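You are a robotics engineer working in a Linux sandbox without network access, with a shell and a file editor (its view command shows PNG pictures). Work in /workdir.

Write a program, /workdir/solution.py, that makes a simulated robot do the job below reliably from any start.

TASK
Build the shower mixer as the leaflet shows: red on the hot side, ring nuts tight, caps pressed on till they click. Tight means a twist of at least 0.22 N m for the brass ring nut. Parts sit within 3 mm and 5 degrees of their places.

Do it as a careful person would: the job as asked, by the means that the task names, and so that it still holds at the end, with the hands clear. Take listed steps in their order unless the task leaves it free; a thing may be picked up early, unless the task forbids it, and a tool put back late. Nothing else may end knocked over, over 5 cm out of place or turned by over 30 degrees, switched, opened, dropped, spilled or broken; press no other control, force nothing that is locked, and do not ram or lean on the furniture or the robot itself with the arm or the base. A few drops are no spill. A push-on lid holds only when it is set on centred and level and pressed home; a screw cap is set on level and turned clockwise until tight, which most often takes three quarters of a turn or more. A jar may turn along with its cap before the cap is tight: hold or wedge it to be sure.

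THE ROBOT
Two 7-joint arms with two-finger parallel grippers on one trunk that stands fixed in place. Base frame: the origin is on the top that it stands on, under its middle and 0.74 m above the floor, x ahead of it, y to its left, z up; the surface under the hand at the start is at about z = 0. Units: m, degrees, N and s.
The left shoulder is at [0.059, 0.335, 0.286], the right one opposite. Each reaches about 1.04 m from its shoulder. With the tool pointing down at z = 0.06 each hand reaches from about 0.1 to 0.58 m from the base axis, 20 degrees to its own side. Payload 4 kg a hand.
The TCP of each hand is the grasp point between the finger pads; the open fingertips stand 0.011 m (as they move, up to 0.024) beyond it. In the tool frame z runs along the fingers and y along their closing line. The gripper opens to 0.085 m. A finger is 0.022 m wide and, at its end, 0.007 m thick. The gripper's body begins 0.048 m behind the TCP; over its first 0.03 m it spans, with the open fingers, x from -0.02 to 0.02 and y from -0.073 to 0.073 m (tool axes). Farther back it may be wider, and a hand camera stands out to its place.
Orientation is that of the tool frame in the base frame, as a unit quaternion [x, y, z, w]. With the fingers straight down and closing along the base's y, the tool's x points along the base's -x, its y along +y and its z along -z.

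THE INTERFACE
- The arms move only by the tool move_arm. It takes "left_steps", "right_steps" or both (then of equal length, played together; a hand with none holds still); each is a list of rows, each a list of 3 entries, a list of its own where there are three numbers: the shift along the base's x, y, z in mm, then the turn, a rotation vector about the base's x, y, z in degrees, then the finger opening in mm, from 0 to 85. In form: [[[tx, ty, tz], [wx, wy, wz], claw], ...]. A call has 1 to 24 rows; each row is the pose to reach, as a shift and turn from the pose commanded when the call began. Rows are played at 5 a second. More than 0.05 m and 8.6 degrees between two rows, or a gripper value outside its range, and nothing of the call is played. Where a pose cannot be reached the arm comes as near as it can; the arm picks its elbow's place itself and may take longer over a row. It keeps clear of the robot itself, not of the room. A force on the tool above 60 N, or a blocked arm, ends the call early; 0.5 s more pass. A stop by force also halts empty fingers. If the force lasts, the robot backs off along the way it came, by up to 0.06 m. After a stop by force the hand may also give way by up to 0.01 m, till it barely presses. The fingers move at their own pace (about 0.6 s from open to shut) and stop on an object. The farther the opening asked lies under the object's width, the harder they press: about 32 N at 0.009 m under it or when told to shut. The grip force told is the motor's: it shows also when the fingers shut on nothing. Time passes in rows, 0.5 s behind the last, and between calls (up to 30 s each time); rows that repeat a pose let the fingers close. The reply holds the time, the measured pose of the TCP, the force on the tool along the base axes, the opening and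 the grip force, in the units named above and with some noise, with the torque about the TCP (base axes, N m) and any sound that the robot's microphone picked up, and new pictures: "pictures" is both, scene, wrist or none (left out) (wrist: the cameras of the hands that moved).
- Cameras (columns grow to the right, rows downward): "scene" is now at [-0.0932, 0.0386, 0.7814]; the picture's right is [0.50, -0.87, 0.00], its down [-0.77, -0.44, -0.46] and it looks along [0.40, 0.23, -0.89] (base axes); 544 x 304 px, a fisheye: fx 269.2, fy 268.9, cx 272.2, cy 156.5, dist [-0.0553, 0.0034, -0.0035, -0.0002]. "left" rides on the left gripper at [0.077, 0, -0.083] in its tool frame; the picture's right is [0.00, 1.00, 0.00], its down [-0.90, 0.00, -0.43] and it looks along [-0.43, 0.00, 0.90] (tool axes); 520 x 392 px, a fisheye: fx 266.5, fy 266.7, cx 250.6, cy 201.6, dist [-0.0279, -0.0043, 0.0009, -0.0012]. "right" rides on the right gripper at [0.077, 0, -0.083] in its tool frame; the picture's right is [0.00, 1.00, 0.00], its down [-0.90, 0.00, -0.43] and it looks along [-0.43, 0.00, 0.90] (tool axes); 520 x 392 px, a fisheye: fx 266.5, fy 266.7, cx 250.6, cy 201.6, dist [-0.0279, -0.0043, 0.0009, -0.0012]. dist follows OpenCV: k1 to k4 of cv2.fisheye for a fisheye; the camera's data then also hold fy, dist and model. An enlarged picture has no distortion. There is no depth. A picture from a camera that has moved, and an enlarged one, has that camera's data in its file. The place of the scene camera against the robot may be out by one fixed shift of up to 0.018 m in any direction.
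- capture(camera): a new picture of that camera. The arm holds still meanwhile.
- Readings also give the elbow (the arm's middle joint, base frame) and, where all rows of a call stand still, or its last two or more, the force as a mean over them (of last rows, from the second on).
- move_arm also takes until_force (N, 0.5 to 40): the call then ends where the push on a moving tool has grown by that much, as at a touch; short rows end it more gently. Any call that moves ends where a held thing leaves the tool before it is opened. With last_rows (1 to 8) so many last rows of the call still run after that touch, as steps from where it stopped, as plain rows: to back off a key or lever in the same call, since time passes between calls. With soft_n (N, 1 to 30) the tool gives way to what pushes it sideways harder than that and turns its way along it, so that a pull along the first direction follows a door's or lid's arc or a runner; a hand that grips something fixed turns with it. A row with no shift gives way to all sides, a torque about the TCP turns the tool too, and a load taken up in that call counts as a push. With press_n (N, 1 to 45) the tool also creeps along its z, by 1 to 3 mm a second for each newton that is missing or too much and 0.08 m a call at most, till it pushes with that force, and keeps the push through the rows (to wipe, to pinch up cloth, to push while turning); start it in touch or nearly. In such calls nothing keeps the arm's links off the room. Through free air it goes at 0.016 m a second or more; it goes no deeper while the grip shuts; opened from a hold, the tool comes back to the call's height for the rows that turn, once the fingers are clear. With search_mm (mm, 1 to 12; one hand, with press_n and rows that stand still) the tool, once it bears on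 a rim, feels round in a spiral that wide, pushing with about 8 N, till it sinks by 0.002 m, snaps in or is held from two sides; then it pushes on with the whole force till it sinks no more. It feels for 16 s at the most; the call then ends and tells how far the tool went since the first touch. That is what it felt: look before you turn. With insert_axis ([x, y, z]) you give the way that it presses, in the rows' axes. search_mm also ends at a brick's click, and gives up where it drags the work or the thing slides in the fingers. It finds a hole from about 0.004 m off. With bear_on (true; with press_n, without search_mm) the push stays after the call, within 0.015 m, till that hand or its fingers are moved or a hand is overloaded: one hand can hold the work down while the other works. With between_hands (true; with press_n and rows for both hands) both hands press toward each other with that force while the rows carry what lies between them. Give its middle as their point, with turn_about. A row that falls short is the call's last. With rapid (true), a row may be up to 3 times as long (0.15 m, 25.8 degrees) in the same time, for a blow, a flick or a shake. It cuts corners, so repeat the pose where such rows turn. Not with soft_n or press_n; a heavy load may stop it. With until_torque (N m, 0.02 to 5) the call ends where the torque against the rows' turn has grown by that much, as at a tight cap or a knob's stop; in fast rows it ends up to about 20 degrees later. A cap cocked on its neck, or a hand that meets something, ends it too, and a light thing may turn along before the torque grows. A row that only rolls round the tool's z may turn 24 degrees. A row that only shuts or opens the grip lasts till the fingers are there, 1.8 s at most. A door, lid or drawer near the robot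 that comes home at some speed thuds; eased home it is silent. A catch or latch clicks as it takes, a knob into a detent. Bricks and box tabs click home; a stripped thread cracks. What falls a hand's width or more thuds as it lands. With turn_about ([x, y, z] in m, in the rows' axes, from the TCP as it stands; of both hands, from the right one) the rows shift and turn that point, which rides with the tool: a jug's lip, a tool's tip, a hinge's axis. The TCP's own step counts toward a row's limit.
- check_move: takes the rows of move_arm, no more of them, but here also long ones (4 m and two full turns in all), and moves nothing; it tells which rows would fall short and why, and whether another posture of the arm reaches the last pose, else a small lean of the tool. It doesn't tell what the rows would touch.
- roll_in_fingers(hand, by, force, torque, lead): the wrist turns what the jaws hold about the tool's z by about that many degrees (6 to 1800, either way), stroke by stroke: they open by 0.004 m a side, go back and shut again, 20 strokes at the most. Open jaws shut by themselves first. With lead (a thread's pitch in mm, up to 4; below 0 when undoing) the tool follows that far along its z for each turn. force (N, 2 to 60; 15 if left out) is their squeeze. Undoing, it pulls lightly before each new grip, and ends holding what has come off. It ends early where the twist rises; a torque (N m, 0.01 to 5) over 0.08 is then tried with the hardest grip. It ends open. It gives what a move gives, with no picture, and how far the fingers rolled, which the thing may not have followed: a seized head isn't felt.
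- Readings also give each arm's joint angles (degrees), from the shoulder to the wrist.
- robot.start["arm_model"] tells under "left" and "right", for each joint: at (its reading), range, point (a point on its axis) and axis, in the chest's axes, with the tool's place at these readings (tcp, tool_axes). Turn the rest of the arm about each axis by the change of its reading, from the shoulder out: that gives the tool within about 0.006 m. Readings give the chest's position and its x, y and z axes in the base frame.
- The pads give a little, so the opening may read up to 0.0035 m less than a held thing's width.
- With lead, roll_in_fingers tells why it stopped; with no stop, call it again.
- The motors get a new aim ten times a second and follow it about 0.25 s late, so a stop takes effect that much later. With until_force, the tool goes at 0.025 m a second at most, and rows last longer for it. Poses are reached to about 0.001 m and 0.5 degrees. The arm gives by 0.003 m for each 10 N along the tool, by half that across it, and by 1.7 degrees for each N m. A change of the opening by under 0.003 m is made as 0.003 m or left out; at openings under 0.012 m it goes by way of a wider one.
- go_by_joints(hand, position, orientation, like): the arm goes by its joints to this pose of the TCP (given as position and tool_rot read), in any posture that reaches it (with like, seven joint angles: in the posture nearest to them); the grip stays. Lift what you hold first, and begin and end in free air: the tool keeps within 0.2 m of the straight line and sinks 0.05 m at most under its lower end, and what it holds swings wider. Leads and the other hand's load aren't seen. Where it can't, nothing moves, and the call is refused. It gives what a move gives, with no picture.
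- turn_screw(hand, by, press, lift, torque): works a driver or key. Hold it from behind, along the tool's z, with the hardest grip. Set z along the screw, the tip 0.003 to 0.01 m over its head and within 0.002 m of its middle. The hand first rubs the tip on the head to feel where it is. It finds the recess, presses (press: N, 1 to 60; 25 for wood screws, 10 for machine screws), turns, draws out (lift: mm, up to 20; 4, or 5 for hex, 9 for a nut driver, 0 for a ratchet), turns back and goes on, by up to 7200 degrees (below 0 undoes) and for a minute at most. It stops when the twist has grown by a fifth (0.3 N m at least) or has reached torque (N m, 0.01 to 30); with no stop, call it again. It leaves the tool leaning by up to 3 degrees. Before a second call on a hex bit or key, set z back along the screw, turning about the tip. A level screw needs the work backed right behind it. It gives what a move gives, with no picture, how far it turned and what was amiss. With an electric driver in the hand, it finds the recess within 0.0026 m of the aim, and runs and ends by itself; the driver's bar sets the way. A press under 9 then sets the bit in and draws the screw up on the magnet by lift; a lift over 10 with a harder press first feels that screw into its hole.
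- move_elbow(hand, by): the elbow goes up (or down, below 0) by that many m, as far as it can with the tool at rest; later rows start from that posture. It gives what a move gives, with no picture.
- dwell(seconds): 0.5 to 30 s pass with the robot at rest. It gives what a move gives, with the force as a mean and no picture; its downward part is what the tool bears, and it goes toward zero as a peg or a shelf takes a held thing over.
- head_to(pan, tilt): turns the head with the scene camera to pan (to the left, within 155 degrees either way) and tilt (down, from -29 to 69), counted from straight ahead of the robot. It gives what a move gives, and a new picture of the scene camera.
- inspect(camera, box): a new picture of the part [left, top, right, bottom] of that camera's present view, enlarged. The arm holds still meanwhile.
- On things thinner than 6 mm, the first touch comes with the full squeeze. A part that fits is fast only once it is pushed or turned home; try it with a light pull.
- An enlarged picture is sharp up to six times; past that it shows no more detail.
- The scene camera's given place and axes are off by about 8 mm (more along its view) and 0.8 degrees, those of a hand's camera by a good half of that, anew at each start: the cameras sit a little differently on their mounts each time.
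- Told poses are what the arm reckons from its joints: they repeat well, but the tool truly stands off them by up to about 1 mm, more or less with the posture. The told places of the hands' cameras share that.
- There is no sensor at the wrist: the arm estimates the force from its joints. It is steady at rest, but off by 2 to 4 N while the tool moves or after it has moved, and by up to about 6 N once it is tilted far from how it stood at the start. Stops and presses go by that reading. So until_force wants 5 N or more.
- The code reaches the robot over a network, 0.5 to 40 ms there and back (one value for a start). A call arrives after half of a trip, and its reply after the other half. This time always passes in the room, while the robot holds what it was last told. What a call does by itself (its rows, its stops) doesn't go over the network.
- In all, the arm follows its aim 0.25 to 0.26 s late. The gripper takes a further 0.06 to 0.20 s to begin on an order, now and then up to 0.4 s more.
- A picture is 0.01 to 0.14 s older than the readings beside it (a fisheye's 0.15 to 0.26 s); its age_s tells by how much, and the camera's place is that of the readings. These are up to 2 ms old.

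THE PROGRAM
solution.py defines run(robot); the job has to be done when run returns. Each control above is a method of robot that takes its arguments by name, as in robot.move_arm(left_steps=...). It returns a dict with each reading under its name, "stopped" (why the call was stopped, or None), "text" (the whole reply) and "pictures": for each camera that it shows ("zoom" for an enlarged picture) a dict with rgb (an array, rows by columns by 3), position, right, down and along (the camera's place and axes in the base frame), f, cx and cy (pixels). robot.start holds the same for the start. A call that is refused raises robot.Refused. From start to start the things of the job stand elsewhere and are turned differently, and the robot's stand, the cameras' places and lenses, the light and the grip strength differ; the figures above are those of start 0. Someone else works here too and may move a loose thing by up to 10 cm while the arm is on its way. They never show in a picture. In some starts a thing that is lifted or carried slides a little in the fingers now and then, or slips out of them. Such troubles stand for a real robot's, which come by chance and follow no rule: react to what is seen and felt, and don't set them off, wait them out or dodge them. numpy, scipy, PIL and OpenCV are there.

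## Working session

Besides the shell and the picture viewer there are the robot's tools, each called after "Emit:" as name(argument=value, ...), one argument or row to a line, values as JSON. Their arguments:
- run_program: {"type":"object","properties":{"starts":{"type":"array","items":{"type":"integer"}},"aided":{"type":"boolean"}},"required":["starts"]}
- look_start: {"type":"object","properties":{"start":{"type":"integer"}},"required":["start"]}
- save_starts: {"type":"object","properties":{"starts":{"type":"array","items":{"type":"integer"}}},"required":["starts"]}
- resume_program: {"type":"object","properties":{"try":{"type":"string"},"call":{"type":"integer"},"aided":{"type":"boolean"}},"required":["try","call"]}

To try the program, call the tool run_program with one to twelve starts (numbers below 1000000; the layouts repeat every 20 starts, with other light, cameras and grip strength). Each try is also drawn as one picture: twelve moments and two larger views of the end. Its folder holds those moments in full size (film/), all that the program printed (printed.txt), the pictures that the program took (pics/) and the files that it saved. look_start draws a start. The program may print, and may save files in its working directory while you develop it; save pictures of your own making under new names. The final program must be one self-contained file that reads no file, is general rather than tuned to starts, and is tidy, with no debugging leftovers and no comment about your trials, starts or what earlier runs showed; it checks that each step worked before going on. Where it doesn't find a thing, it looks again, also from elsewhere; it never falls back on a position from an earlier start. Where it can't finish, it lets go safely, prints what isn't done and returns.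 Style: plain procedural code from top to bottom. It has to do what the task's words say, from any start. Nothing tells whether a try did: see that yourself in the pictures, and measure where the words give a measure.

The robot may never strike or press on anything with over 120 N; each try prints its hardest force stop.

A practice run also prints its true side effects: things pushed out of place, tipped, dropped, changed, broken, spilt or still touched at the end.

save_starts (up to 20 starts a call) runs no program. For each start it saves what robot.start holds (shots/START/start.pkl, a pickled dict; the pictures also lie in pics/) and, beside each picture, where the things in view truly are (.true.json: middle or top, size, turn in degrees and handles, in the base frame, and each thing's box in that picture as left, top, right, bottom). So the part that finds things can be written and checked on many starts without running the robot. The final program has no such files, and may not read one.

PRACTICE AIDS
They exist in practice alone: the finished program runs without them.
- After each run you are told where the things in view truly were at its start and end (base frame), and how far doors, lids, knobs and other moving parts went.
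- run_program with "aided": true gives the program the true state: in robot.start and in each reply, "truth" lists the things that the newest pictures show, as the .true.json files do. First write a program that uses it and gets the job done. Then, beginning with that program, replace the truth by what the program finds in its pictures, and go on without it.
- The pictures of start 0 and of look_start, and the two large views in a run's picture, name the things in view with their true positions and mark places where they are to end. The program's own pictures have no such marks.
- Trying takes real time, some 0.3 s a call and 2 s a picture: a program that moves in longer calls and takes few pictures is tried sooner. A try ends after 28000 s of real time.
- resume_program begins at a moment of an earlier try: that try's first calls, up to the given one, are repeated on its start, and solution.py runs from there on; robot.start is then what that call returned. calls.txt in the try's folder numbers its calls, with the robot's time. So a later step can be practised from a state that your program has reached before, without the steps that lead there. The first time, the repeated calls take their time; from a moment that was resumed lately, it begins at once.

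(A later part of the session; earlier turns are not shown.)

```bash
cd /workdir && cat dev/p_motion.py
```

```text
# ---------------------------------------------------------------- moving

def call(control, **arguments):
    """Runs one control of the robot and keeps its readings."""
    reply = getattr(state["robot"], control)(**arguments)
    if "left_position" in reply:
        state["now"] = reply
    return reply


def reading(hand, name):
    return np.array(state["now"][f"{hand}_{name}"], float)


def tool_pose(hand):
    return reading(hand, "position"), Rotation.from_quat(reading(hand, "tool_rot")).as_matrix()


def attitude(heading, lean=0.0, roll=0.0):
    """Tool axes with the camera toward heading; a positive lean raises the camera."""
    return Rotation.from_euler("ZYX", [heading, -lean, 180 + roll], degrees=True).as_matrix()


def wrap(angle):
    return (angle + 180) % 360 - 180


def arm_coordinates(hand, position, axes):
    """Wrist radius and bearing about the shoulder, TCP height, heading from that bearing, lean, roll."""
    offset = position - WRIST * axes[:, 2] - SHOULDER[hand]
    bearing = np.degrees(np.arctan2(offset[1], offset[0]))
    heading, pitch, roll = Rotation.from_matrix(axes).as_euler("ZYX", degrees=True)
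    return np.array([np.hypot(*offset[:2]), bearing, position[2], wrap(heading - bearing), -pitch, wrap(roll - 180)])


def pose_from(hand, coordinates):
    radius, bearing, height, heading, lean, roll = coordinates
    axes = attitude(heading + bearing, lean, roll)
    position = SHOULDER[hand] + radius * np.array([np.cos(np.radians(bearing)), np.sin(np.radians(bearing)), 0])
    position = position + WRIST * axes[:, 2]
    position[2] = height
    return position, axes


def turn_between(first, second):
    return Rotation.from_matrix(second @ first.T).as_rotvec(degrees=True)


def play(hand, poses, **options):
    """Plays tool poses as rows, from the pose that the hand has now."""
    position, axes = tool_pose(hand)
    opening = float(state["opening"][hand] * 1000)
    for first in range(0, len(poses), 24):
        rows = [[((p - position) * 1000).tolist(), turn_between(axes, a).tolist(), opening]
                for p, a in poses[first:first + 24]]
        reply = call("move_arm", **{f"{hand}_steps": rows}, **options)
        if reply["stopped"]:
            break
        position, axes = poses[min(first + 23, len(poses) - 1)]
    return reply


def eased(count):
    steps = np.arange(1, count + 1) / count
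    return 0.5 * steps + 0.25 * (1 - np.cos(np.pi * steps))


def line(hand, position, axes=None, step=0.03, hold=1, **options):
    """Moves the TCP along a straight line."""
    start, start_axes = tool_pose(hand)
    turn = np.zeros(3) if axes is None else turn_between(start_axes, axes)
    count = int(max(np.linalg.norm(position - start) / step, np.linalg.norm(turn) / 6)) + 1
    poses = [(start + s * (position - start), Rotation.from_rotvec(s * turn, degrees=True).as_matrix() @ start_axes)
             for s in eased(count)]
    return play(hand, poses + poses[-1:] * hold, **options)


def swing(hand, position, axes):
    """Moves round the shoulder, turning the wrist the way that its last joint allows."""
    start = arm_coordinates(hand, *tool_pose(hand))
    end = arm_coordinates(hand, position, axes)
    count = 1
    while True:
        poses = [pose_from(hand, start + s * (end - start)) for s in np.r_[0, eased(count)]]
        if all(np.linalg.norm(b[0] - a[0]) < 0.042 and np.linalg.norm(turn_between(a[1], b[1])) < 8.2
               for a, b in zip(poses, poses[1:])):
            return play(hand, poses[1:] + poses[-1:])
        count += 1 + count // 6


def set_opening(hand, opening, rows=2):
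    state["opening"][hand] = opening
    return call("move_arm", **{f"{hand}_steps": [[[0, 0, 0], [0, 0, 0], opening * 1000]] * rows})


def tip_reach(opening):
    """How far the fingertips stand beyond the TCP."""
    return float(np.interp(opening, [0, 0.016, 0.03, 0.043, 0.056, 0.085], [0.0241, 0.0244, 0.0236, 0.0222, 0.0199, 0.011]))


def hand_boxes(opening):
    """The hand as boxes (low corner, high corner) in the tool's axes; the fingers come first."""
    tip, half = tip_reach(opening), opening / 2
    boxes = []
    for side in (1, -1):
        for width, thickness, front, back in ((0.011, 0.0075, 0, 0.007), (0.011, 0.014, 0.007, 0.04), (0.015, 0.035, 0.04, 0.072)):
            corners = np.array([[-width, side * half, tip - back], [width, side * (half + thickness), tip - front]])
            boxes.append(np.sort(corners, axis=0))
    boxes.append(np.array([[-0.02, -0.073, -0.085], [0.02, 0.073, -0.048]]))
    boxes.append(np.array([[-0.06, -0.04, -0.14], [0.1, 0.04, -0.08]]))
    return boxes
```

```bash
cd /workdir && cat dev/p_vision.py
```

```text
# ---------------------------------------------------------------- pictures

def camera_of(picture, mount):
    """The picture's camera, corrected by how the camera really sits on its mount."""
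    axes = Rotation.from_matrix(np.array([picture["right"], picture["down"], picture["along"]], float).T).as_matrix()
    return {"origin": np.array(picture["position"]) + axes @ mount[:3],
            "axes": axes @ Rotation.from_rotvec(mount[3:]).as_matrix(),
            "focal": np.array([picture["f"], picture.get("fy", picture["f"])]),
            "middle": np.array([picture["cx"], picture["cy"]]), "dist": picture.get("dist")}


def project(camera, points):
    local = (points - camera["origin"]) @ camera["axes"]
    if camera["dist"] is None:
        scale = 1 / np.maximum(local[..., 2], 1e-3)
    else:
        radius = np.hypot(local[..., 0], local[..., 1]) + 1e-12
        angle = np.arctan2(radius, local[..., 2])
        scale = angle * np.polyval(np.r_[camera["dist"][::-1], 1], angle ** 2) / radius
    return camera["middle"] + camera["focal"] * local[..., :2] * scale[..., None]


def edge_map(rgb, faintest=1.6):
    """Thin edges, as the cosine and sine of twice the direction of their normal."""
    image = cv2.GaussianBlur(rgb.astype(np.float32), (0, 0), 1.0)
    gx, gy = cv2.Sobel(image, -1, 1, 0) / 8, cv2.Sobel(image, -1, 0, 1) / 8
    a, b = (gx * gx - gy * gy).mean(2), (2 * gx * gy).mean(2)
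    power, angle = np.hypot(a, b), 0.5 * np.arctan2(b, a)
    rows, columns = np.indices(power.shape, dtype=np.float32)
    ahead, behind = (cv2.remap(power, columns + s * np.cos(angle), rows + s * np.sin(angle), cv2.INTER_LINEAR,
                               borderMode=cv2.BORDER_REPLICATE) for s in (1, -1))
    weight = ((power >= ahead) & (power > behind)) / (power + faintest ** 2)
    return np.dstack([weight * a, weight * b]).astype(np.float32)


def make_view(hand, picture, tool, opening):
    view = camera_of(picture, state["mount"][hand])
    view.update(picture=picture, rgb=picture["rgb"], edges=edge_map(picture["rgb"]), blurred={}, tool=tool, opening=opening)
    return view


def take_view(hand, point, radius):
    """An enlarged picture of what lies within radius of the point."""
    position, axes = tool_pose(hand)
    start = state["start"]["pictures"][hand]
    start_axes = Rotation.from_quat(state["start"][f"{hand}_tool_rot"]).as_matrix()
    wide = camera_of(start, state["mount"][hand])
    wide["origin"] = position + axes @ start_axes.T @ (wide["origin"] - state["start"][f"{hand}_position"])
    wide["axes"] = axes @ start_axes.T @ wide["axes"]
    half = max(np.arctan(radius / np.linalg.norm(point - wide["origin"])) * start["f"], 36)
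    size = np.array(start["rgb"].shape[1::-1])
    middle = np.clip(project(wide, point), 10, size - 10)
    box = np.r_[np.maximum(middle - half, 0), np.minimum(middle + half, size)]
    picture = call("inspect", camera=hand, box=[int(v) for v in box])["pictures"]["zoom"]
    return make_view(hand, picture, (position, axes), float(reading(hand, "width")))


def pixel_size(view, point):
    return np.linalg.norm(point - view["origin"]) / view["focal"][0]


def agreement(view, pixels, normals, blur):
    """How well the picture's edges agree (-1 to 1) with edges of these normals at these pixels."""
    if blur not in view["blurred"]:
        view["blurred"][blur] = cv2.GaussianBlur(view["edges"], (0, 0), blur) * blur * 2.5
    grid = pixels.reshape(-1, pixels.shape[-2], 2).astype(np.float32)
    found = cv2.remap(view["blurred"][blur], grid, None, cv2.INTER_LINEAR).reshape(pixels.shape)
    across, down = normals[..., 0], normals[..., 1]
    return np.clip(found[..., 0] * (across ** 2 - down ** 2) + found[..., 1] * 2 * across * down, -1, 1)


# ---------------------------------------------------------------- models of the parts

def solids_of(shape):
    """The turned sections that make up a shape, with their offsets."""
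    if shape in ROWS:
        return [(ROWS[shape], np.array([k * SPACING, 0, 0])) for k in (-1, 0, 1)]
    return [(shape, np.zeros(3))] if shape in SECTIONS else []


def section_mask(name):
    """The inside of a section on a grid of 0.1 mm, heights counted from -30 mm."""
    masks = state.setdefault("masks", {})
    if name not in masks:
        corners = np.array(SECTIONS[name][0] + SECTIONS[name][1])
        mask = cv2.fillPoly(np.zeros((1200, 300), np.uint8), [np.round((corners + [0, 30]) * 10).astype(np.int32)], 1)
        masks[name] = cv2.erode(mask, np.ones((5, 5), np.uint8)).astype(bool)
    return masks[name]


def hidden(view, points, things):
    """Which points lie behind the hand or behind one of the things (shape, pose)."""
    rays = view["origin"] - points
    rays /= np.linalg.norm(rays, axis=1, keepdims=True)
    result = np.zeros(len(points), bool)
    position, axes = view["tool"]
    starts, directions = (points - position) @ axes, rays @ axes + 1e-12
    for low, high in hand_boxes(view["opening"])[:-1]:
        first, second = (low - starts) / directions, (high - starts) / directions
        result |= np.maximum(np.minimum(first, second).max(1), 0.001) < np.maximum(first, second).min(1)
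    for shape, (position, axes) in things:
        for name, offset in solids_of(shape):
            starts, directions = (points - position) @ axes - offset, rays @ axes
            nearest = np.clip(-(starts[:, :2] * directions[:, :2]).sum(1) / ((directions[:, :2] ** 2).sum(1) + 1e-9), 0, 0.1)
            near = ~result & (np.linalg.norm(starts[:, :2] + nearest[:, None] * directions[:, :2], axis=1) < 0.029)
            path = starts[near, None] + np.arange(0.0006, 0.1, 0.0008)[:, None] * directions[near, None]
            radius = np.minimum(np.hypot(path[..., 0], path[..., 1]) * 1e4, 299).astype(int)
            result[near] = section_mask(name)[np.clip(path[..., 2] * 1e4 + 300, 0, 1199).astype(int), radius].any(1)
    return result


def outline(view, shape, pose, among=()):
    """Points on the visible edges of a shape and the edges' directions, in the shape's own axes."""
    position, axes = pose
    eye = (view["origin"] - position) @ axes
    points, tangents, lines = [], [], []
    for name, offset in solids_of(shape):
        corners = np.array(SECTIONS[name][0]) / 1000
        for radius, height in corners:
            angle = np.linspace(0, 2 * np.pi, int(24 + radius * 3500), endpoint=False)
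            points.append(offset + np.c_[radius * np.cos(angle), radius * np.sin(angle), np.full(len(angle), height)])
            tangents.append(np.c_[-np.sin(angle), np.cos(angle), 0 * angle])
        toward = eye - offset
        for (radius, low), (next_radius, high) in zip(corners, corners[1:]):
            if radius == next_radius and high > low and np.hypot(*toward[:2]) > 2 * radius:
                for side in (1, -1):
                    angle = np.arctan2(toward[1], toward[0]) + side * np.arccos(radius / np.hypot(*toward[:2]))
                    foot = offset + radius * np.array([np.cos(angle), np.sin(angle), 0])
                    lines.append((foot + low * UP, foot + high * UP, 0.001 * np.linalg.norm(toward) / np.hypot(*toward[:2])))
    if shape in RECTANGLES:
        length, width, height = RECTANGLES[shape]
        corners = np.array([[x * length / 2, y * width / 2, height] for x, y in ((1, 1), (-1, 1), (-1, -1), (1, -1))])
        lines += [(corners[k - 1], corners[k], 0.003) for k in range(4)]
    for first, last, pitch in lines:
        count = int(np.linalg.norm(last - first) / pitch) + 1
        points.append(first + (np.arange(count)[:, None] + 0.5) / count * (last - first))
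        tangents.append(np.tile((last - first) / np.linalg.norm(last - first), (count, 1)))
    points, tangents = np.concatenate(points), np.concatenate(tangents)
    placed = position + points @ axes.T
    pixels = project(view, placed)
    inside = ((pixels > 3) & (pixels < np.array(view["rgb"].shape[1::-1]) - 4)).all(1)
    seen = inside & ~hidden(view, placed, [(shape, pose), *among])
    return points[seen], tangents[seen]


def draw(view, pose, points, tangents):
    """Pixels and normals of an outline."""
    placed = pose[0] + points @ pose[1].T
    pixels = project(view, placed)
    along = project(view, placed + 1e-4 * tangents @ pose[1].T) - pixels
    along /= np.linalg.norm(along, axis=-1, keepdims=True) + 1e-12
    return pixels, np.stack([-along[..., 1], along[..., 0]], -1)


def search(view, shape, pose, directions, span, among=()):
    """The best of the poses shifted by up to span along two directions, and how well it agrees."""
    points, tangents = outline(view, shape, pose, among)
    if len(points) < 20:
        return pose, 0.0
    every = len(points) // 130 + 1
    points, tangents = points[::every], tangents[::every]
    normals = draw(view, pose, points, tangents)[1]
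    pixel = pixel_size(view, pose[0])
    blur = float(np.clip(round(span / pixel / 30), 1.5, 4))
    steps = np.linspace(-span, span, 2 * min(int(span / pixel / blur) + 1, 40) + 1)
    shifts = np.stack(np.meshgrid(steps, steps), -1).reshape(-1, 2) @ np.asarray(directions)
    scores = agreement(view, project(view, pose[0] + shifts[:, None] + points @ pose[1].T), normals, blur).mean(1)
    return (pose[0] + shifts[scores.argmax()], pose[1]), float(scores.max())


def refine(view, shape, pose, slack, frame=LEVEL, among=(), prior=None):
    """Fits the outline to the nearest edges. Slack is the doubt (3 shifts, 3 turns about the frame's axes) in the prior."""
    prior = prior or pose
    scale = np.r_[slack[:3], np.radians(slack[3:])] + 1e-9

    def posed(x):
        return (prior[0] + frame @ (x[:3] * scale[:3]), Rotation.from_rotvec(frame @ (x[3:] * scale[3:])).as_matrix() @ prior[1])

    x = np.r_[(pose[0] - prior[0]) @ frame, np.radians(turn_between(prior[1], pose[1])) @ frame] / scale
    x[scale < 1e-8] = 0
    for window in (4, 3, 2, 2, 1.5, 1.5, 1.2):
        if window in (4, 2):
            points, tangents = outline(view, shape, posed(x), among)
            if len(points) < 20:
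                return pose, 0.0
        pixels, normals = draw(view, posed(x), points, tangents)
        offsets = np.arange(-2 * window, 2 * window + 0.1, 0.25)
        found = agreement(view, pixels[:, None] + offsets[:, None] * normals[:, None], normals[:, None], 0.9)
        best = (found * np.exp(-0.5 * (offsets / (2 * window)) ** 2)).argmax(1)
        near = np.maximum(found, 0) ** 2 * (np.abs(offsets - offsets[best, None]) < 1.3)
        error = (near * offsets).sum(1) / (near.sum(1) + 1e-9)
        weight = np.maximum(found[np.arange(len(best)), best], 0) ** 2 / (1 + (error / window) ** 2) ** 2
        weight *= 40 / len(points)
        slope = np.stack([((draw(view, posed(x + 0.01 * unit), points, tangents)[0] - pixels) * normals).sum(1) / 0.01
                          for unit in np.eye(6)], 1)
        x += np.linalg.solve(slope.T @ (slope * weight[:, None]) + np.eye(6), slope.T @ (weight * error) - x)
    return posed(x), float(agreement(view, *draw(view, posed(x), points, tangents), 1.2).mean())


def ring_map(view, name, height, middle, span, pitch):
    """Seen from above round middle: how well a section's level circles agree at each place, if it stands at height."""
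    steps = np.arange(-span, span, pitch)
    east, north = np.meshgrid(middle[0] + steps, middle[1] + steps)
    total, length = 0, 0
    for radius, rise in np.array(RINGS[name]) / 1000:
        pixels = project(view, np.dstack([east, north, np.full(east.shape, height + rise)])).astype(np.float32)
        edges = edge_map(cv2.remap(view["rgb"], pixels, None, cv2.INTER_LINEAR, borderMode=cv2.BORDER_REPLICATE))
        reach = int(radius / pitch) + 4
        y, x = np.mgrid[-reach:reach + 1, -reach:reach + 1]
        ring, angle = np.exp(-0.5 * (np.hypot(x, y) - radius / pitch) ** 2 / 0.8), 2 * np.arctan2(y, x)
        total = total + (cv2.filter2D(edges[..., 0], -1, ring * np.cos(angle)) + cv2.filter2D(edges[..., 1], -1, ring * np.sin(angle)))
        length += 2 * np.pi * radius / pitch
    return total / length, east, north


def peaks(scores, count):
    tops = np.argwhere(scores == cv2.dilate(scores, np.ones((15, 15), np.uint8)))
    return [tuple(top) for top in tops[np.argsort(-scores[tops[:, 0], tops[:, 1]])[:count]]]


def turned(yaw):
    return Rotation.from_euler("z", yaw, degrees=True).as_matrix()


def yaw_of(axes):
    return np.degrees(np.arctan2(axes[1, 0], axes[0, 0]))


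def row_guesses(view, shape, height, middle, span):
    """Likely poses of a thing with three openings in a row."""
    pitch = max(pixel_size(view, middle), span / 330)
    rings, east, north = ring_map(view, ROWS[shape], height, middle, span, pitch)
    spread = cv2.dilate(rings, np.ones((5, 5), np.uint8))
    angles = np.radians(np.arange(0, 180, 0.5))
    guesses = []
    for top in peaks(rings, 12):
        ends = [(np.array(top[::-1]) + side * SPACING / pitch * np.c_[np.cos(angles), np.sin(angles)]) for side in (1, -1)]
        first, second = (cv2.remap(spread + 0.2 * rings, end[None].astype(np.float32), None, cv2.INTER_LINEAR)[0] for end in ends)
        scores = rings[top] + first + second + np.minimum(first, second)
        guesses.append((scores.max(), (np.array([east[top], north[top], height]), turned(np.degrees(angles[scores.argmax()])))))
    return [pose for _, pose in sorted(guesses, key=lambda guess: -guess[0])[:3]]


def colour_at(view, points):
    """Names the colour that the picture shows at these points."""
    pixels = project(view, points)[None].astype(np.float32)
    red, green, blue = np.median(cv2.remap(view["rgb"], pixels, None, cv2.INTER_LINEAR)[0], axis=0).astype(float)
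    if red > 1.3 * green and green - blue < 0.35 * (red - blue):
        return "red"
    if blue > 1.3 * red and blue > red + 25:
        return "blue"
    return "brass" if red > 1.5 * blue else "plain"


def colour_of(view, shape, pose):
    """The colour of a cartridge's collar or of another part's top."""
    position, axes = pose
    if "cartridge" in shape:
        toward = (view["origin"] - position) @ axes * [1, 1, 0]
        toward /= np.linalg.norm(toward) + 1e-9
        spots = [0.008 * toward + height * UP for height in (0.03, 0.036, 0.042, 0.047)] + [0.006 * toward + 0.0505 * UP]
    else:
        top = max(height for _, height in SECTIONS[shape][0])
        radius = max(radius for radius, height in SECTIONS[shape][0] if height == top) - 2.5
        spots = [np.array([radius * np.cos(angle), radius * np.sin(angle), top]) / 1000 for angle in range(6)]
    return colour_at(view, position + np.array(spots) @ axes.T)


def spot_parts(view, middle, span):
    """Everything round middle that looks like a loose part, as (score, shape, colour, pose)."""
    found = []
    pitch = max(0.8 * pixel_size(view, middle), span / 330)
    for shape in RINGS:
        if shape in ROWS.values():
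            continue
        rings, east, north = ring_map(view, shape, 0.003, middle, span, pitch)
        for top in peaks(rings, 7):
            guess = (np.array([east[top], north[top], 0.003]), LEVEL)
            if rings[top] > 0.15:
                pose, score = refine(view, shape, guess, (0.003, 0.003, 0.0015, 0, 0, 0))
                found.append((score + 0.5 * rings[top], shape, colour_of(view, shape, pose), pose))
    for guess in row_guesses(view, "plate", 0.011, middle, span):
        pose, score = refine(view, "plate", guess, (0.003, 0.003, 0.003, 0, 0, 2))
        found.append((1.5 * score, "plate", "plain", pose))
    return found


def spot_tray(view, shape, middle, yaw):
    """The best fit of a tray's rim near middle."""
    fits = [search(view, shape, (np.r_[middle[:2], 0.011], turned(yaw + turn)), LEVEL[:2], 0.09) for turn in range(-20, 21, 2)]
    return refine(view, shape, max(fits, key=lambda fit: fit[1])[0], (0.003, 0.003, 0, 0, 0, 2))
```

```bash
cd /workdir && cat dev/x2.py dev/e4.py dev/t1.py dev/t2.py dev/load.py
```

```text
import pickle
LOG=[]
def show(h,tag=''):
    r=state['now']; p,a=tool_pose(h); c=arm_coordinates(h,p,a)
    print(f"{tag} {h} t{r['clock']} p{r[h+'_position']} hd{wrap(c[3]+c[1]):.1f} ln{c[4]:.1f} rl{c[5]:.1f} F{r[h+'_force']} T{r[h+'_ft_torque']} w{r[h+'_width']} g{r[h+'_grasp_force']} j{[round(v) for v in r[h+'_joint angles']]}", r['stopped'] or '')
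    extra=[l for l in r['text'].split('\n') if not l.startswith(('left_','right_','clock','chest','head pan','left joints allow','right joints allow'))]
    if extra: print('    >>',extra)
def init(robot):
    state['robot']=robot; state['start']=robot.start; state['mount']={h:np.zeros(6) for h in('left','right')}; state['now']=robot.start
    state['opening']={h:min(0.085,robot.start[h+'_width']) for h in('left','right')}
CA=np.array([[0,1,0],[-0.9026,0,-0.4304],[-0.4304,0,0.9026]]).T
def zoom(h,P,half,tag=''):
    p,a=tool_pose(h); o=p+a@CAMERA_AT; A=a@CA
    v=A.T@(np.array(P)-o); rr=np.hypot(v[0],v[1]); th=np.arctan2(rr,v[2]); thd=th*(1-0.028*th*th)
    u=250.6+266.5*thd*v[0]/max(rr,1e-9); w=201.6+266.5*thd*v[1]/max(rr,1e-9)
    hp=max(half/np.linalg.norm(v)*266.5,20)
    box=[int(max(0,u-hp)),int(max(0,w-hp)),int(min(520,u+hp)),int(min(392,w+hp))]
    z=call('inspect',camera=h,box=box)
    LOG.append(dict(tag=tag,hand=h,pic=z['pictures']['zoom'],p=p,a=a,truth=z.get('truth'),box=box,P=P))
    return z
def look_from(h,P,heading,lean,dist,off=0):
    a=attitude(heading,lean); d=a@Rotation.from_euler('y',off,degrees=True).apply(CA[:,2])
    p=np.array(P)-dist*d-a@CAMERA_AT
    swing(h,p,a); show(h)
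def save(): pickle.dump(LOG,open('log.pkl','wb'))
def truth(name,near=None,r=None):
    T=[t for t in (r or state['now'])['truth'] if name in t['name']]
    if near is not None: T.sort(key=lambda t:np.linalg.norm(np.array(t['centre'][:2])-near[:2]))
    return T[0]

def tv(h,P,radius,tag=''):
    v=take_view(h,np.array(P,float),radius)
    LOG.append(dict(tag=tag,hand=h,pic=v['picture'],tool=v['tool'],opening=v['opening'],P=np.array(P,float),radius=radius))
    return v
def cam_at(h,C,rel,lean):
    b=np.degrees(np.arctan2(*(np.array(C)-SHOULDER[h])[1::-1])); a=attitude(b+rel,lean)
    swing(h,np.array(C)-a@CAMERA_AT,a); show(h)
def run(robot):
    init(robot)
    swing('right',np.array([0.36,-0.46,0.33]),attitude(90))
    a=attitude(0,-8)
    swing('left',np.array([0.39,0.16,0.42])-a@CAMERA_AT,a); show('left')
    tv('left',[0.29,0.16,0.03],0.22,'over')
    t=[t for t in state['now']['truth']]
    lf=[t for t in robot.start['truth'] if 'blue index' in t['name']][0]['centre']
    B=np.array([0.26,0.17,0.058]) if lf[0]<0.18 else np.array([0.31,0.22,0.058]) if lf[1]>0.49 else np.array([0.31,0.12,0.058])
    b=np.degrees(np.arctan2(*(B-SHOULDER['left'])[1::-1]))
    for rel,ln,dist in ((125,12,0.19),(65,0,0.27),(5,-8,0.19),(-60,0,0.27),(-125,12,0.19)):
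        look_from('left',B,b+rel,ln,dist,off=12); tv('left',B,0.11,'cal')
    for dy in (0.26,0.0,-0.29):
        a=attitude(0,-8); swing('left',B+[0.08,dy,0.36]-a@CAMERA_AT,a); show('left')
        tv('left',B+[-0.02,dy,-0.04],0.21,'survey')
    LOG.append(dict(tag='truth',B=B,truth=robot.start['truth']))
    save()
import sys; sys.path.insert(0,'dev')
from load import *
exec(src('head','motion','vision'))
ims=[];tags=[]
def mv(l): return make_view(l['hand'],l['pic'],l['tool'],l['opening'])
for s in (0,11,13,14):
    L=pickle.load(open(f'runs/007_start{s}/log.pkl','rb')); T=L[-1]
    state['mount']={'left':np.zeros(6)}
    t0=time.time(); v=mv(L[0])
    res=[]
    for g in row_guesses(v,'body',SOCKET_TOP,L[0]['P'],0.22):
        p,sc=refine(v,'body',g,(0.003,0.003,0.008,0,0,2)); res.append((sc,p)); print(s,(p[0]-T['B'])*1000,round(yaw_of(p[1]),2),round(sc,2))
    body=max(res,key=lambda r:r[0])[1]; print(time.time()-t0)
    obs=[]
    for l in L:
        if l['tag']!='cal': continue
        v=mv(l); ray=(body[0]-v['origin']); ray/=np.linalg.norm(ray); best=None
        for d in (-0.008,0,0.008):
            p,sc=search(v,'body',(body[0]+ray*d,body[1]),LEVEL[:2],0.016)
            p,sc=refine(v,'body',p,(0.005,0.005,0.008,1,1,2))
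            if best is None or sc>best[1]: best=(p,sc)
        p,sc=best; obs.append((l['pic'],(p[0]-v['origin'])@v['axes'],p[1][:,0]@v['axes']))
        print('  ',(p[0]-T['B'])*1000,round(yaw_of(p[1]),2),round(sc,2))
        if s==11: ims.append(dots(v['rgb'].copy(),draw(v,p,*outline(v,'body',p))[0])); tags.append('cal')
    def errs(x):
        out=[]
        for pic,at,along in obs:
            c=camera_of(pic,x[:6])
            out+=list((c['origin']+c['axes']@at-np.r_[x[6:8],SOCKET_TOP])/0.00025)+list((c['axes']@along-[np.cos(x[8]),np.sin(x[8]),0])/0.0012)
        return np.array(out)
    r=least_squares(errs,np.r_[np.zeros(6),body[0][:2],np.radians(yaw_of(body[1]))],x_scale=0.001); x=r.x
    print('  mount',x[:3]*1000,np.degrees(x[3:6]),'body',(x[6:8]-T['B'][:2])*1000,np.degrees(x[8]).round(2)); print(r.fun.reshape(-1,6), time.time()-t0)
    state['mount']['left']=x[:6]; np.save(f'dev/mount{s}.npy',x)
    if s in(11,13):
        for l in L:
            if l['tag'] in('survey','over'): ims.append(l['pic']['rgb']); tags.append(l['tag'])
montage(ims[:12],4,390,tags=tags)
import sys; sys.path.insert(0,'dev')
from load import *
exec(src('head','motion','vision'))
ims=[];tags=[]
def mv(l): return make_view(l['hand'],l['pic'],l['tool'],l['opening'])
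for s in (0,11,13,14):
    L=pickle.load(open(f'runs/007_start{s}/log.pkl','rb')); T=L[-1]
    state['mount']={'left':np.load(f'dev/mount{s}.npy')[:6]}
    S=[l for l in L if l['tag']=='survey']
    for l,tray in ((S[0],'small tray'),(S[2],'large tray')):
        t0=time.time(); v=mv(l); F=spot_parts(v,l['P'],0.2); F.sort(key=lambda f:-f[0]); t1=time.time()-t0
        out=[]
        for sc,shape,col,pose in F:
            t=min(T['truth'],key=lambda t:np.linalg.norm(np.array(t['centre'][:2])-pose[0][:2])); e=np.linalg.norm(np.array(t['centre'][:2])-pose[0][:2])*1000
            if sc>0.45: out.append(f"{sc:.2f} {col} {shape}"+(f"={t['name'].split()[0][:3]}.{t['name'].split()[-1][:4]} e{e:.1f} z{pose[0][2]*1000:.1f}" if e<6 else ' FALSE'))
        p,sc=spot_tray(v,tray,l['P'],90)
        print(s,round(t1,1),' | '.join(out)); print('   tray',p[0],p[0][:2].round(3).tolist(),round(yaw_of(p[1]),1),round(sc,2),round(time.time()-t0,1))
import pickle,sys,time,glob,json
import numpy as np, cv2
from PIL import Image, ImageDraw
np.set_printoptions(precision=2,suppress=True,linewidth=170)
def src(*names): return ''.join(open(f'/workdir/dev/p_{n}.py').read() for n in names)
def montage(ims,cols,size,out='/workdir/v/a.png',tags=None):
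    rows=(len(ims)+cols-1)//cols; m=Image.new('RGB',(cols*size,rows*size))
    for k,a in enumerate(ims):
        im=Image.fromarray(a); s=size/max(im.size); im=im.resize((int(im.width*s),int(im.height*s)),Image.LANCZOS)
        if tags: ImageDraw.Draw(im).text((3,3),str(tags[k]),fill=(255,0,255))
        m.paste(im,((k%cols)*size,(k//cols)*size))
    m.save(out)
def dots(img,px,col=(0,255,0)):
    for u in px: cv2.circle(img,(int(round(u[0]*16)),int(round(u[1]*16))),12,col,-1,cv2.LINE_AA,4)
    return img
```

View /workdir/start0/pics/000_scene.png

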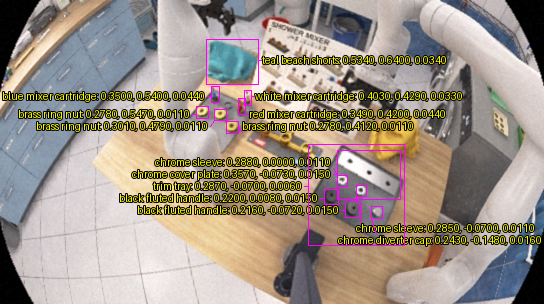

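```bash
cd /workdir && ls runs runs/007_start0 runs/007_start0/* | head -70; python3 -c "
import pickle
L=pickle.load(open('runs/007_start0/log.pkl','rb'))
for t in L[-1]['truth']: print(t)
"
```

```text
runs/007_start0/calls.txt
runs/007_start0/film.png
runs/007_start0/log.pkl
runs/007_start0/printed.txt
runs/007_start0/solution.py

runs:
002_start1
003_start1
004_start1
005_start17
006_start17
007_start0
007_start11
007_start13
007_start14

runs/007_start0:
calls.txt
film
film.png
log.pkl
pics
printed.txt
solution.py

runs/007_start0/film:
00_0s.png
01_10s.png
02_10s.png
03_16s.png
04_22s.png
05_22s.png
06_28s.png
07_28s.png
08_33s.png
09_40s.png
10_40s.png
11_40s.png

runs/007_start0/pics:
000_left.json
000_left.png
000_right.json
000_right.png
000_scene.json
000_scene.png
005_zoom.json
005_zoom.png
008_zoom.json
008_zoom.png
010_zoom.json
010_zoom.png
013_zoom.json
013_zoom.png
015_zoom.json
015_zoom.png
018_zoom.json
018_zoom.png
022_zoom.json
022_zoom.png
024_zoom.json
024_zoom.png
027_zoom.json
027_zoom.png
{'name': 'red mixer cartridge', 'centre': [0.349, 0.42, 0.044], 'size': [0.024, 0.024, 0.08], 'yaw': 75.0, 'tilt': 0, 'foot_top_z': [0.004, 0.085]}
{'name': 'white mixer cartridge', 'centre': [0.403, 0.429, 0.033], 'size': [0.024, 0.024, 0.066], 'yaw': -80.0, 'tilt': 0, 'foot_top_z': [0.0, 0.067]}
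{'name': 'blue mixer cartridge', 'centre': [0.35, 0.54, 0.044], 'size': [0.024, 0.024, 0.08], 'yaw': -90.0, 'tilt': 0, 'foot_top_z': [0.004, 0.085]}
{'name': 'chrome cover plate', 'centre': [0.357, -0.073, 0.015], 'size': [0.224, 0.056, 0.008], 'yaw': -93.0, 'tilt': 0, 'foot_top_z': [0.011, 0.019]}
{'name': 'chrome sleeve', 'centre': [0.288, 0.0, 0.011], 'size': [0.03, 0.03, 0.014], 'yaw': -93.0, 'tilt': 0, 'foot_top_z': [0.004, 0.019]}
{'name': 'black fluted handle', 'centre': [0.22, 0.008, 0.015], 'size': [0.043, 0.043, 0.022], 'yaw': -93.0, 'tilt': 0, 'foot_top_z': [0.004, 0.026]}
{'name': 'chrome sleeve', 'centre': [0.285, -0.07, 0.011], 'size': [0.03, 0.03, 0.014], 'yaw': -93.0, 'tilt': 0, 'foot_top_z': [0.004, 0.019]}
{'name': 'black fluted handle', 'centre': [0.216, -0.072, 0.015], 'size': [0.043, 0.043, 0.022], 'yaw': -93.0, 'tilt': 0, 'foot_top_z': [0.004, 0.026]}
{'name': 'brass ring nut', 'centre': [0.278, 0.547, 0.011], 'size': [0.043, 0.043, 0.014], 'yaw': -90.0, 'tilt': 0, 'foot_top_z': [0.004, 0.018]}
{'name': 'brass ring nut', 'centre': [0.301, 0.479, 0.011], 'size': [0.043, 0.043, 0.014], 'yaw': 91.0, 'tilt': 0, 'foot_top_z': [0.004, 0.018]}
{'name': 'brass ring nut', 'centre': [0.278, 0.412, 0.011], 'size': [0.043, 0.043, 0.014], 'yaw': -90.0, 'tilt': 0, 'foot_top_z': [0.004, 0.018]}
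{'name': 'red index cap', 'centre': [0.212, 0.445, 0.011], 'size': [0.019, 0.019, 0.013], 'yaw': -90.0, 'tilt': 0, 'foot_top_z': [0.004, 0.017]}
{'name': 'blue index cap', 'centre': [0.212, 0.515, 0.011], 'size': [0.019, 0.019, 0.013], 'yaw': -90.0, 'tilt': 0, 'foot_top_z': [0.004, 0.017]}
{'name': 'chrome diverter cap', 'centre': [0.243, -0.148, 0.016], 'size': [0.03, 0.03, 0.024], 'yaw': -93.0, 'tilt': 0, 'foot_top_z': [0.004, 0.028]}
{'name': 'teal beach shorts', 'centre': [0.534, 0.64, 0.034], 'corners': [[0.496, 0.492, 0.002], [0.615, 0.517, 0.003], [0.589, 0.746, 0.001], [0.441, 0.715, 0.034]], 'top_z': 0.115, 'own_corners': [[0.489, 0.651, 0.001], [0.497, 0.522, 0.001], [0.602, 0.522, 0.006], [0.627, 0.671, 0.002]], 'lies_open': 0.18, 'neck': [0.554, 0.565, 0.001]}
{'name': 'trim tray', 'centre': [0.287, -0.07, 0.006], 'size': [0.26, 0.24, 0.012], 'yaw': -93.0, 'tilt': 0, 'foot_top_z': [0.0, 0.012]}
```

```bash
cd /workdir && cat dev/mont.py; python3 dev/mont.py v/a.png 3 520 runs/007_start13/pics/005_zoom.png runs/007_start13/pics/008_zoom.png runs/007_start13/pics/013_zoom.png runs/007_start13/pics/022_zoom.png runs/007_start13/pics/024_zoom.png runs/007_start13/pics/027_zoom.png; ls runs/007_start13/pics | tr '\n' ' '; cat runs/007_start13/calls.txt | cut -c1-160
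```

```text
import sys
from PIL import Image, ImageDraw
import glob,os
out=sys.argv[1]; cols=int(sys.argv[2]); size=int(sys.argv[3]); fs=sys.argv[4:]
rows=(len(fs)+cols-1)//cols
m=Image.new('RGB',(cols*size,rows*size))
for k,f in enumerate(fs):
    i=Image.open(f).convert('RGB'); s=size/max(i.size); i=i.resize((int(i.width*s),int(i.height*s)),Image.LANCZOS)
    ImageDraw.Draw(i).text((3,3),os.path.basename(f),fill=(255,0,255))
    m.paste(i,((k%cols)*size,(k//cols)*size))
m.save(out)
000_left.json 000_left.png 000_right.json 000_right.png 000_scene.json 000_scene.png 005_zoom.json 005_zoom.png 008_zoom.json 008_zoom.png 010_zoom.json 010_zoom.png 013_zoom.json 013_zoom.png 015_zoom.json 015_zoom.png 018_zoom.json 018_zoom.png 022_zoom.json 022_zoom.png 024_zoom.json 024_zoom.png 027_zoom.json 027_zoom.png 1 4.3 s move_arm
2 9.7 s move_arm
3 11.8 s move_arm
4 11.8 s inspect
5 15.6 s move_arm
6 15.6 s inspect
7 18.4 s move_arm
8 18.4 s inspect
9 21.1 s move_arm
10 21.2 s inspect
11 24.3 s move_arm
12 24.3 s inspect
13 27.5 s move_arm
14 27.5 s inspect
15 32.9 s move_arm
16 35.0 s move_arm
17 35.0 s inspect
18 37.8 s move_arm
19 37.8 s inspect
20 40.6 s move_arm
21 40.6 s inspect
```

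View /workdir/v/a.png

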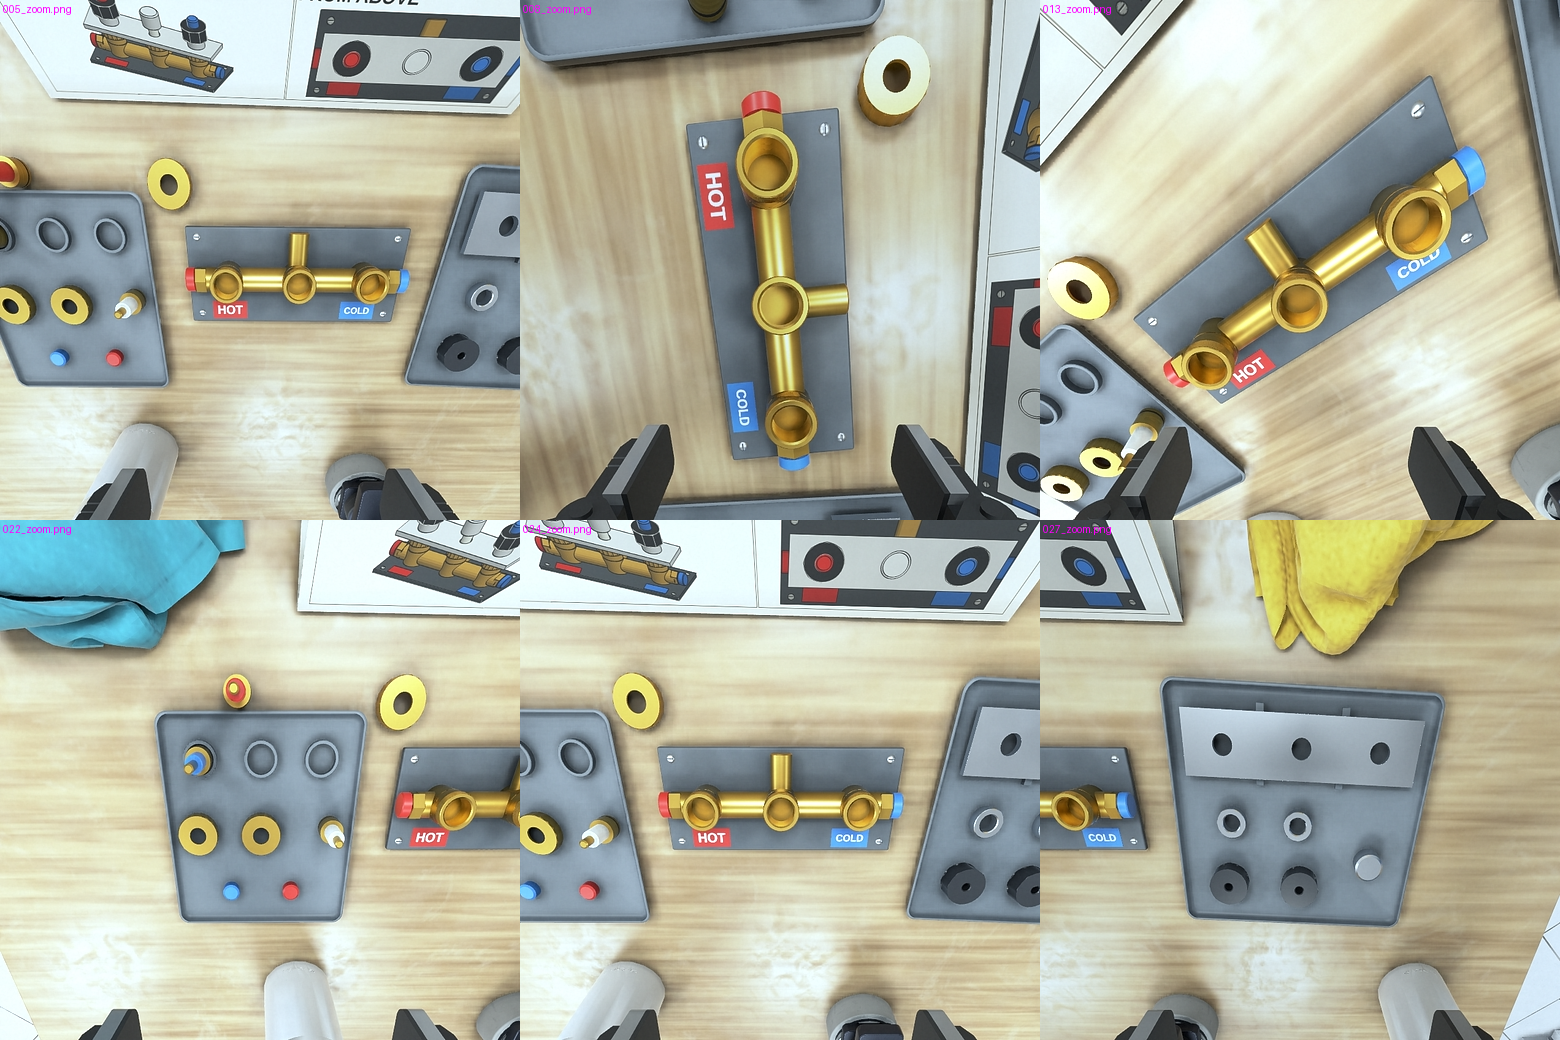

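```bash
cd /workdir && grep -h -i -E "short|reach|posture" runs/00[2-6]*/printed.txt | cut -c1-420 | head -12; cat dev/kin.py; python3 - <<'E'
import pickle
s=pickle.load(open('shots/0/start.pkl','rb'))
print([k for k in s]); print(s['text'][:1500])
print([ (j['range']) for j in s['arm_model']['left']['joints']] if 'joints' in s['arm_model']['left'] else s['arm_model']['left'].keys())
E
```

```text
[{'name': 'red mixer cartridge', 'centre': [0.41, 0.361, 0.04], 'size': [0.024, 0.024, 0.08], 'yaw': 6.0, 'tilt': 0, 'foot_top_z': [0.0, 0.081]}, {'name': 'white mixer cartridge', 'centre': [0.353, 0.317, 0.037], 'size': [0.024, 0.024, 0.066], 'yaw': -96.0, 'tilt': 0, 'foot_top_z': [0.004, 0.071]}, {'name': 'blue mixer cartridge', 'centre': [0.365, 0.437, 0.044], 'size': [0.024, 0.024, 0.08], 'yaw': -96.0, 'tilt': 0,
import numpy as np,pickle
from scipy.spatial.transform import Rotation as R
def fk(m,q):
    Rm=np.eye(3); t=np.zeros(3); pts=[];ax=[]
    for i in range(7):
        p=Rm@m['point'][i]+t; a=Rm@m['axis'][i]; pts.append(p); ax.append(a)
        D=R.from_rotvec(a/np.linalg.norm(a)*np.radians(q[i]-m['at'][i])).as_matrix()
        Rm=D@Rm; t=D@(t-p)+p
    return Rm@m['tcp']+t, Rm@np.array(m['tool_axes']).T, np.array(pts), np.array(ax)
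if __name__=='__main__':
    st=pickle.load(open('shots/1/start.pkl','rb')); m=st['arm_model']['left']; c=np.array(st['chest position'])
    for q in ([9.4, -1.7, 25.6, 145.2, -4.1, 27.5, -160.0],[108.1, 32.2, 86.3, 130.6, -41.7, 45.7, -175.3],[0,0,0,0,0,0,0],[0,20,0,100,0,60,0]):
        p,M,pts,ax=fk(m,q); print(q,(p+c).round(4),M.round(2).tolist(),np.linalg.norm(pts[5]-pts[1]).round(4),np.linalg.norm(pts[5]-p).round(4))
    m=st['arm_model']['right']
    for q in ([0,20,0,100,0,60,0],[0,20,0,100,0,60,30]):
        p,M,pts,ax=fk(m,q); print(q,(p+c).round(4),M.round(2).tolist())
    m=st['arm_model']['left']
    p,M,pts,ax=fk(m,[0,20,0,100,0,60,30]);print(M.round(2).tolist())
['stopped', 'text', 'clock', 'left_position', 'left_tool_rot', 'left_force', 'left_ft_torque', 'left_width', 'left_grasp_force', 'left_joint angles', 'left_elbow', 'right_position', 'right_tool_rot', 'right_force', 'right_ft_torque', 'right_width', 'right_grasp_force', 'right_joint angles', 'right_elbow', 'chest position', 'chest axes', 'head pan, tilt', 'pictures', 'arm_model']
clock: 0.0
left_position: [0.4277, 0.5505, 0.2887]
left_tool_rot: [0.0, 1.0, 0.0, 0.0]
left_force: [-0.2, 0.4, -0.1]
left_ft_torque: [-0.08, 0.0, -0.01]
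left_width: 0.0852
left_grasp_force: 0.2
left_joint angles: [-7.4, 18.9, 32.8, 89.7, -10.5, 74.6, -138.3]
left_elbow: [0.1969, 0.354, 0.6829]
right_position: [0.3739, 0.0408, 0.277]
right_tool_rot: [0.0, 1.0, 0.0, 0.0]
right_force: [-0.2, 0.1, -0.1]
right_ft_torque: [-0.01, -0.02, 0.0]
right_width: 0.0852
right_grasp_force: 0.0
right_joint angles: [49.9, 25.5, 0.4, 79.0, -0.2, 75.5, 130.6]
right_elbow: [0.181, -0.1949, 0.6649]
chest position: [-0.0001, 0.0001, 0.2858]
chest axes: [[1.0, -0.0004, 0.0], [0.0004, 1.0, 0.0], [0.0, 0.0, 1.0]]
head pan, tilt: [30.0, 62.4]
dict_keys(['at', 'range', 'point', 'axis', 'slides', 'tcp', 'tool_axes'])
```

```bash
cd /workdir && grep -h -i -E "fall|would" runs/00[2-6]*/printed.txt | grep -v "mixer cartridge" | cut -c1-600 | head -6; grep -n check_move dev/*.py | cut -c1-250; python3 - <<'E'
import pickle
s=pickle.load(open('shots/0/start.pkl','rb'))
print(s['arm_model']['left']['range'])
E
grep -h "left t" runs/007_start11/printed.txt | cut -c1-220
```

```text
[[-175.0, 175.0], [-126.0, 126.0], [-175.0, 175.0], [2.0, 145.0], [-175.0, 175.0], [-117.0, 117.0], [-175.0, 175.0]]
 left t11.8 p[0.3022, 0.1606, 0.3483] hd-0.1 ln-8.0 rl0.2 F[0.7, 1.6, 1.6] T[-0.09, 0.05, -0.17] w0.0852 g0.0 j[30, 3, -1, 96, -4, 88, -30] 
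 left t15.6 p[0.2555, 0.1172, 0.1506] hd85.7 ln12.0 rl-0.5 F[2.1, 2.8, 1.7] T[-0.29, 0.32, 0.0] w0.0852 g0.1 j[56, 17, 0, 121, 10, 51, -148] 
 left t18.4 p[0.2478, 0.1626, 0.2376] hd25.7 ln-0.0 rl0.4 F[1.1, 0.8, 0.9] T[-0.02, 0.2, -0.06] w0.0852 g0.2 j[39, -2, -3, 123, 0, 60, -67] 
 left t21.2 p[0.2451, 0.1811, 0.1636] hd-34.5 ln-8.2 rl-0.0 F[0.9, 2.8, 0.9] T[-0.27, 0.01, -0.04] w0.0852 g0.0 j[34, 10, -4, 128, 0, 51, -4] 
 left t24.4 p[0.2623, 0.1837, 0.2378] hd-99.2 ln0.2 rl0.0 F[2.2, 1.4, -0.3] T[-0.18, 0.26, -0.08] w0.0852 g0.0 j[29, -3, -6, 123, -1, 60, 64] 
 left t27.6 p[0.3103, 0.1846, 0.1501] hd-164.4 ln12.0 rl-0.1 F[0.3, 0.7, 0.7] T[0.02, -0.09, 0.02] w0.0852 g0.1 j[19, 18, -4, 120, -8, 52, 147] 
 left t34.1 p[0.2522, 0.4292, 0.3466] hd0.0 ln-7.9 rl0.1 F[1.4, 1.0, 1.4] T[-0.01, 0.14, -0.17] w0.0852 g0.0 j[-1, -9, 19, 107, 5, 88, 19] 
 left t36.9 p[0.2527, 0.1699, 0.3465] hd-0.1 ln-8.3 rl0.1 F[1.0, 1.9, 0.3] T[-0.22, 0.16, 0.04] w0.0852 g0.1 j[20, -3, -13, 103, -5, 87, -32] 
 left t39.7 p[0.252, -0.1199, 0.3464] hd-0.1 ln-8.0 rl-0.2 F[0.7, 1.3, 1.0] T[-0.16, 0.04, -0.07] w0.0852 g0.0 j[52, 29, -19, 64, 1, 92, -69] 
```

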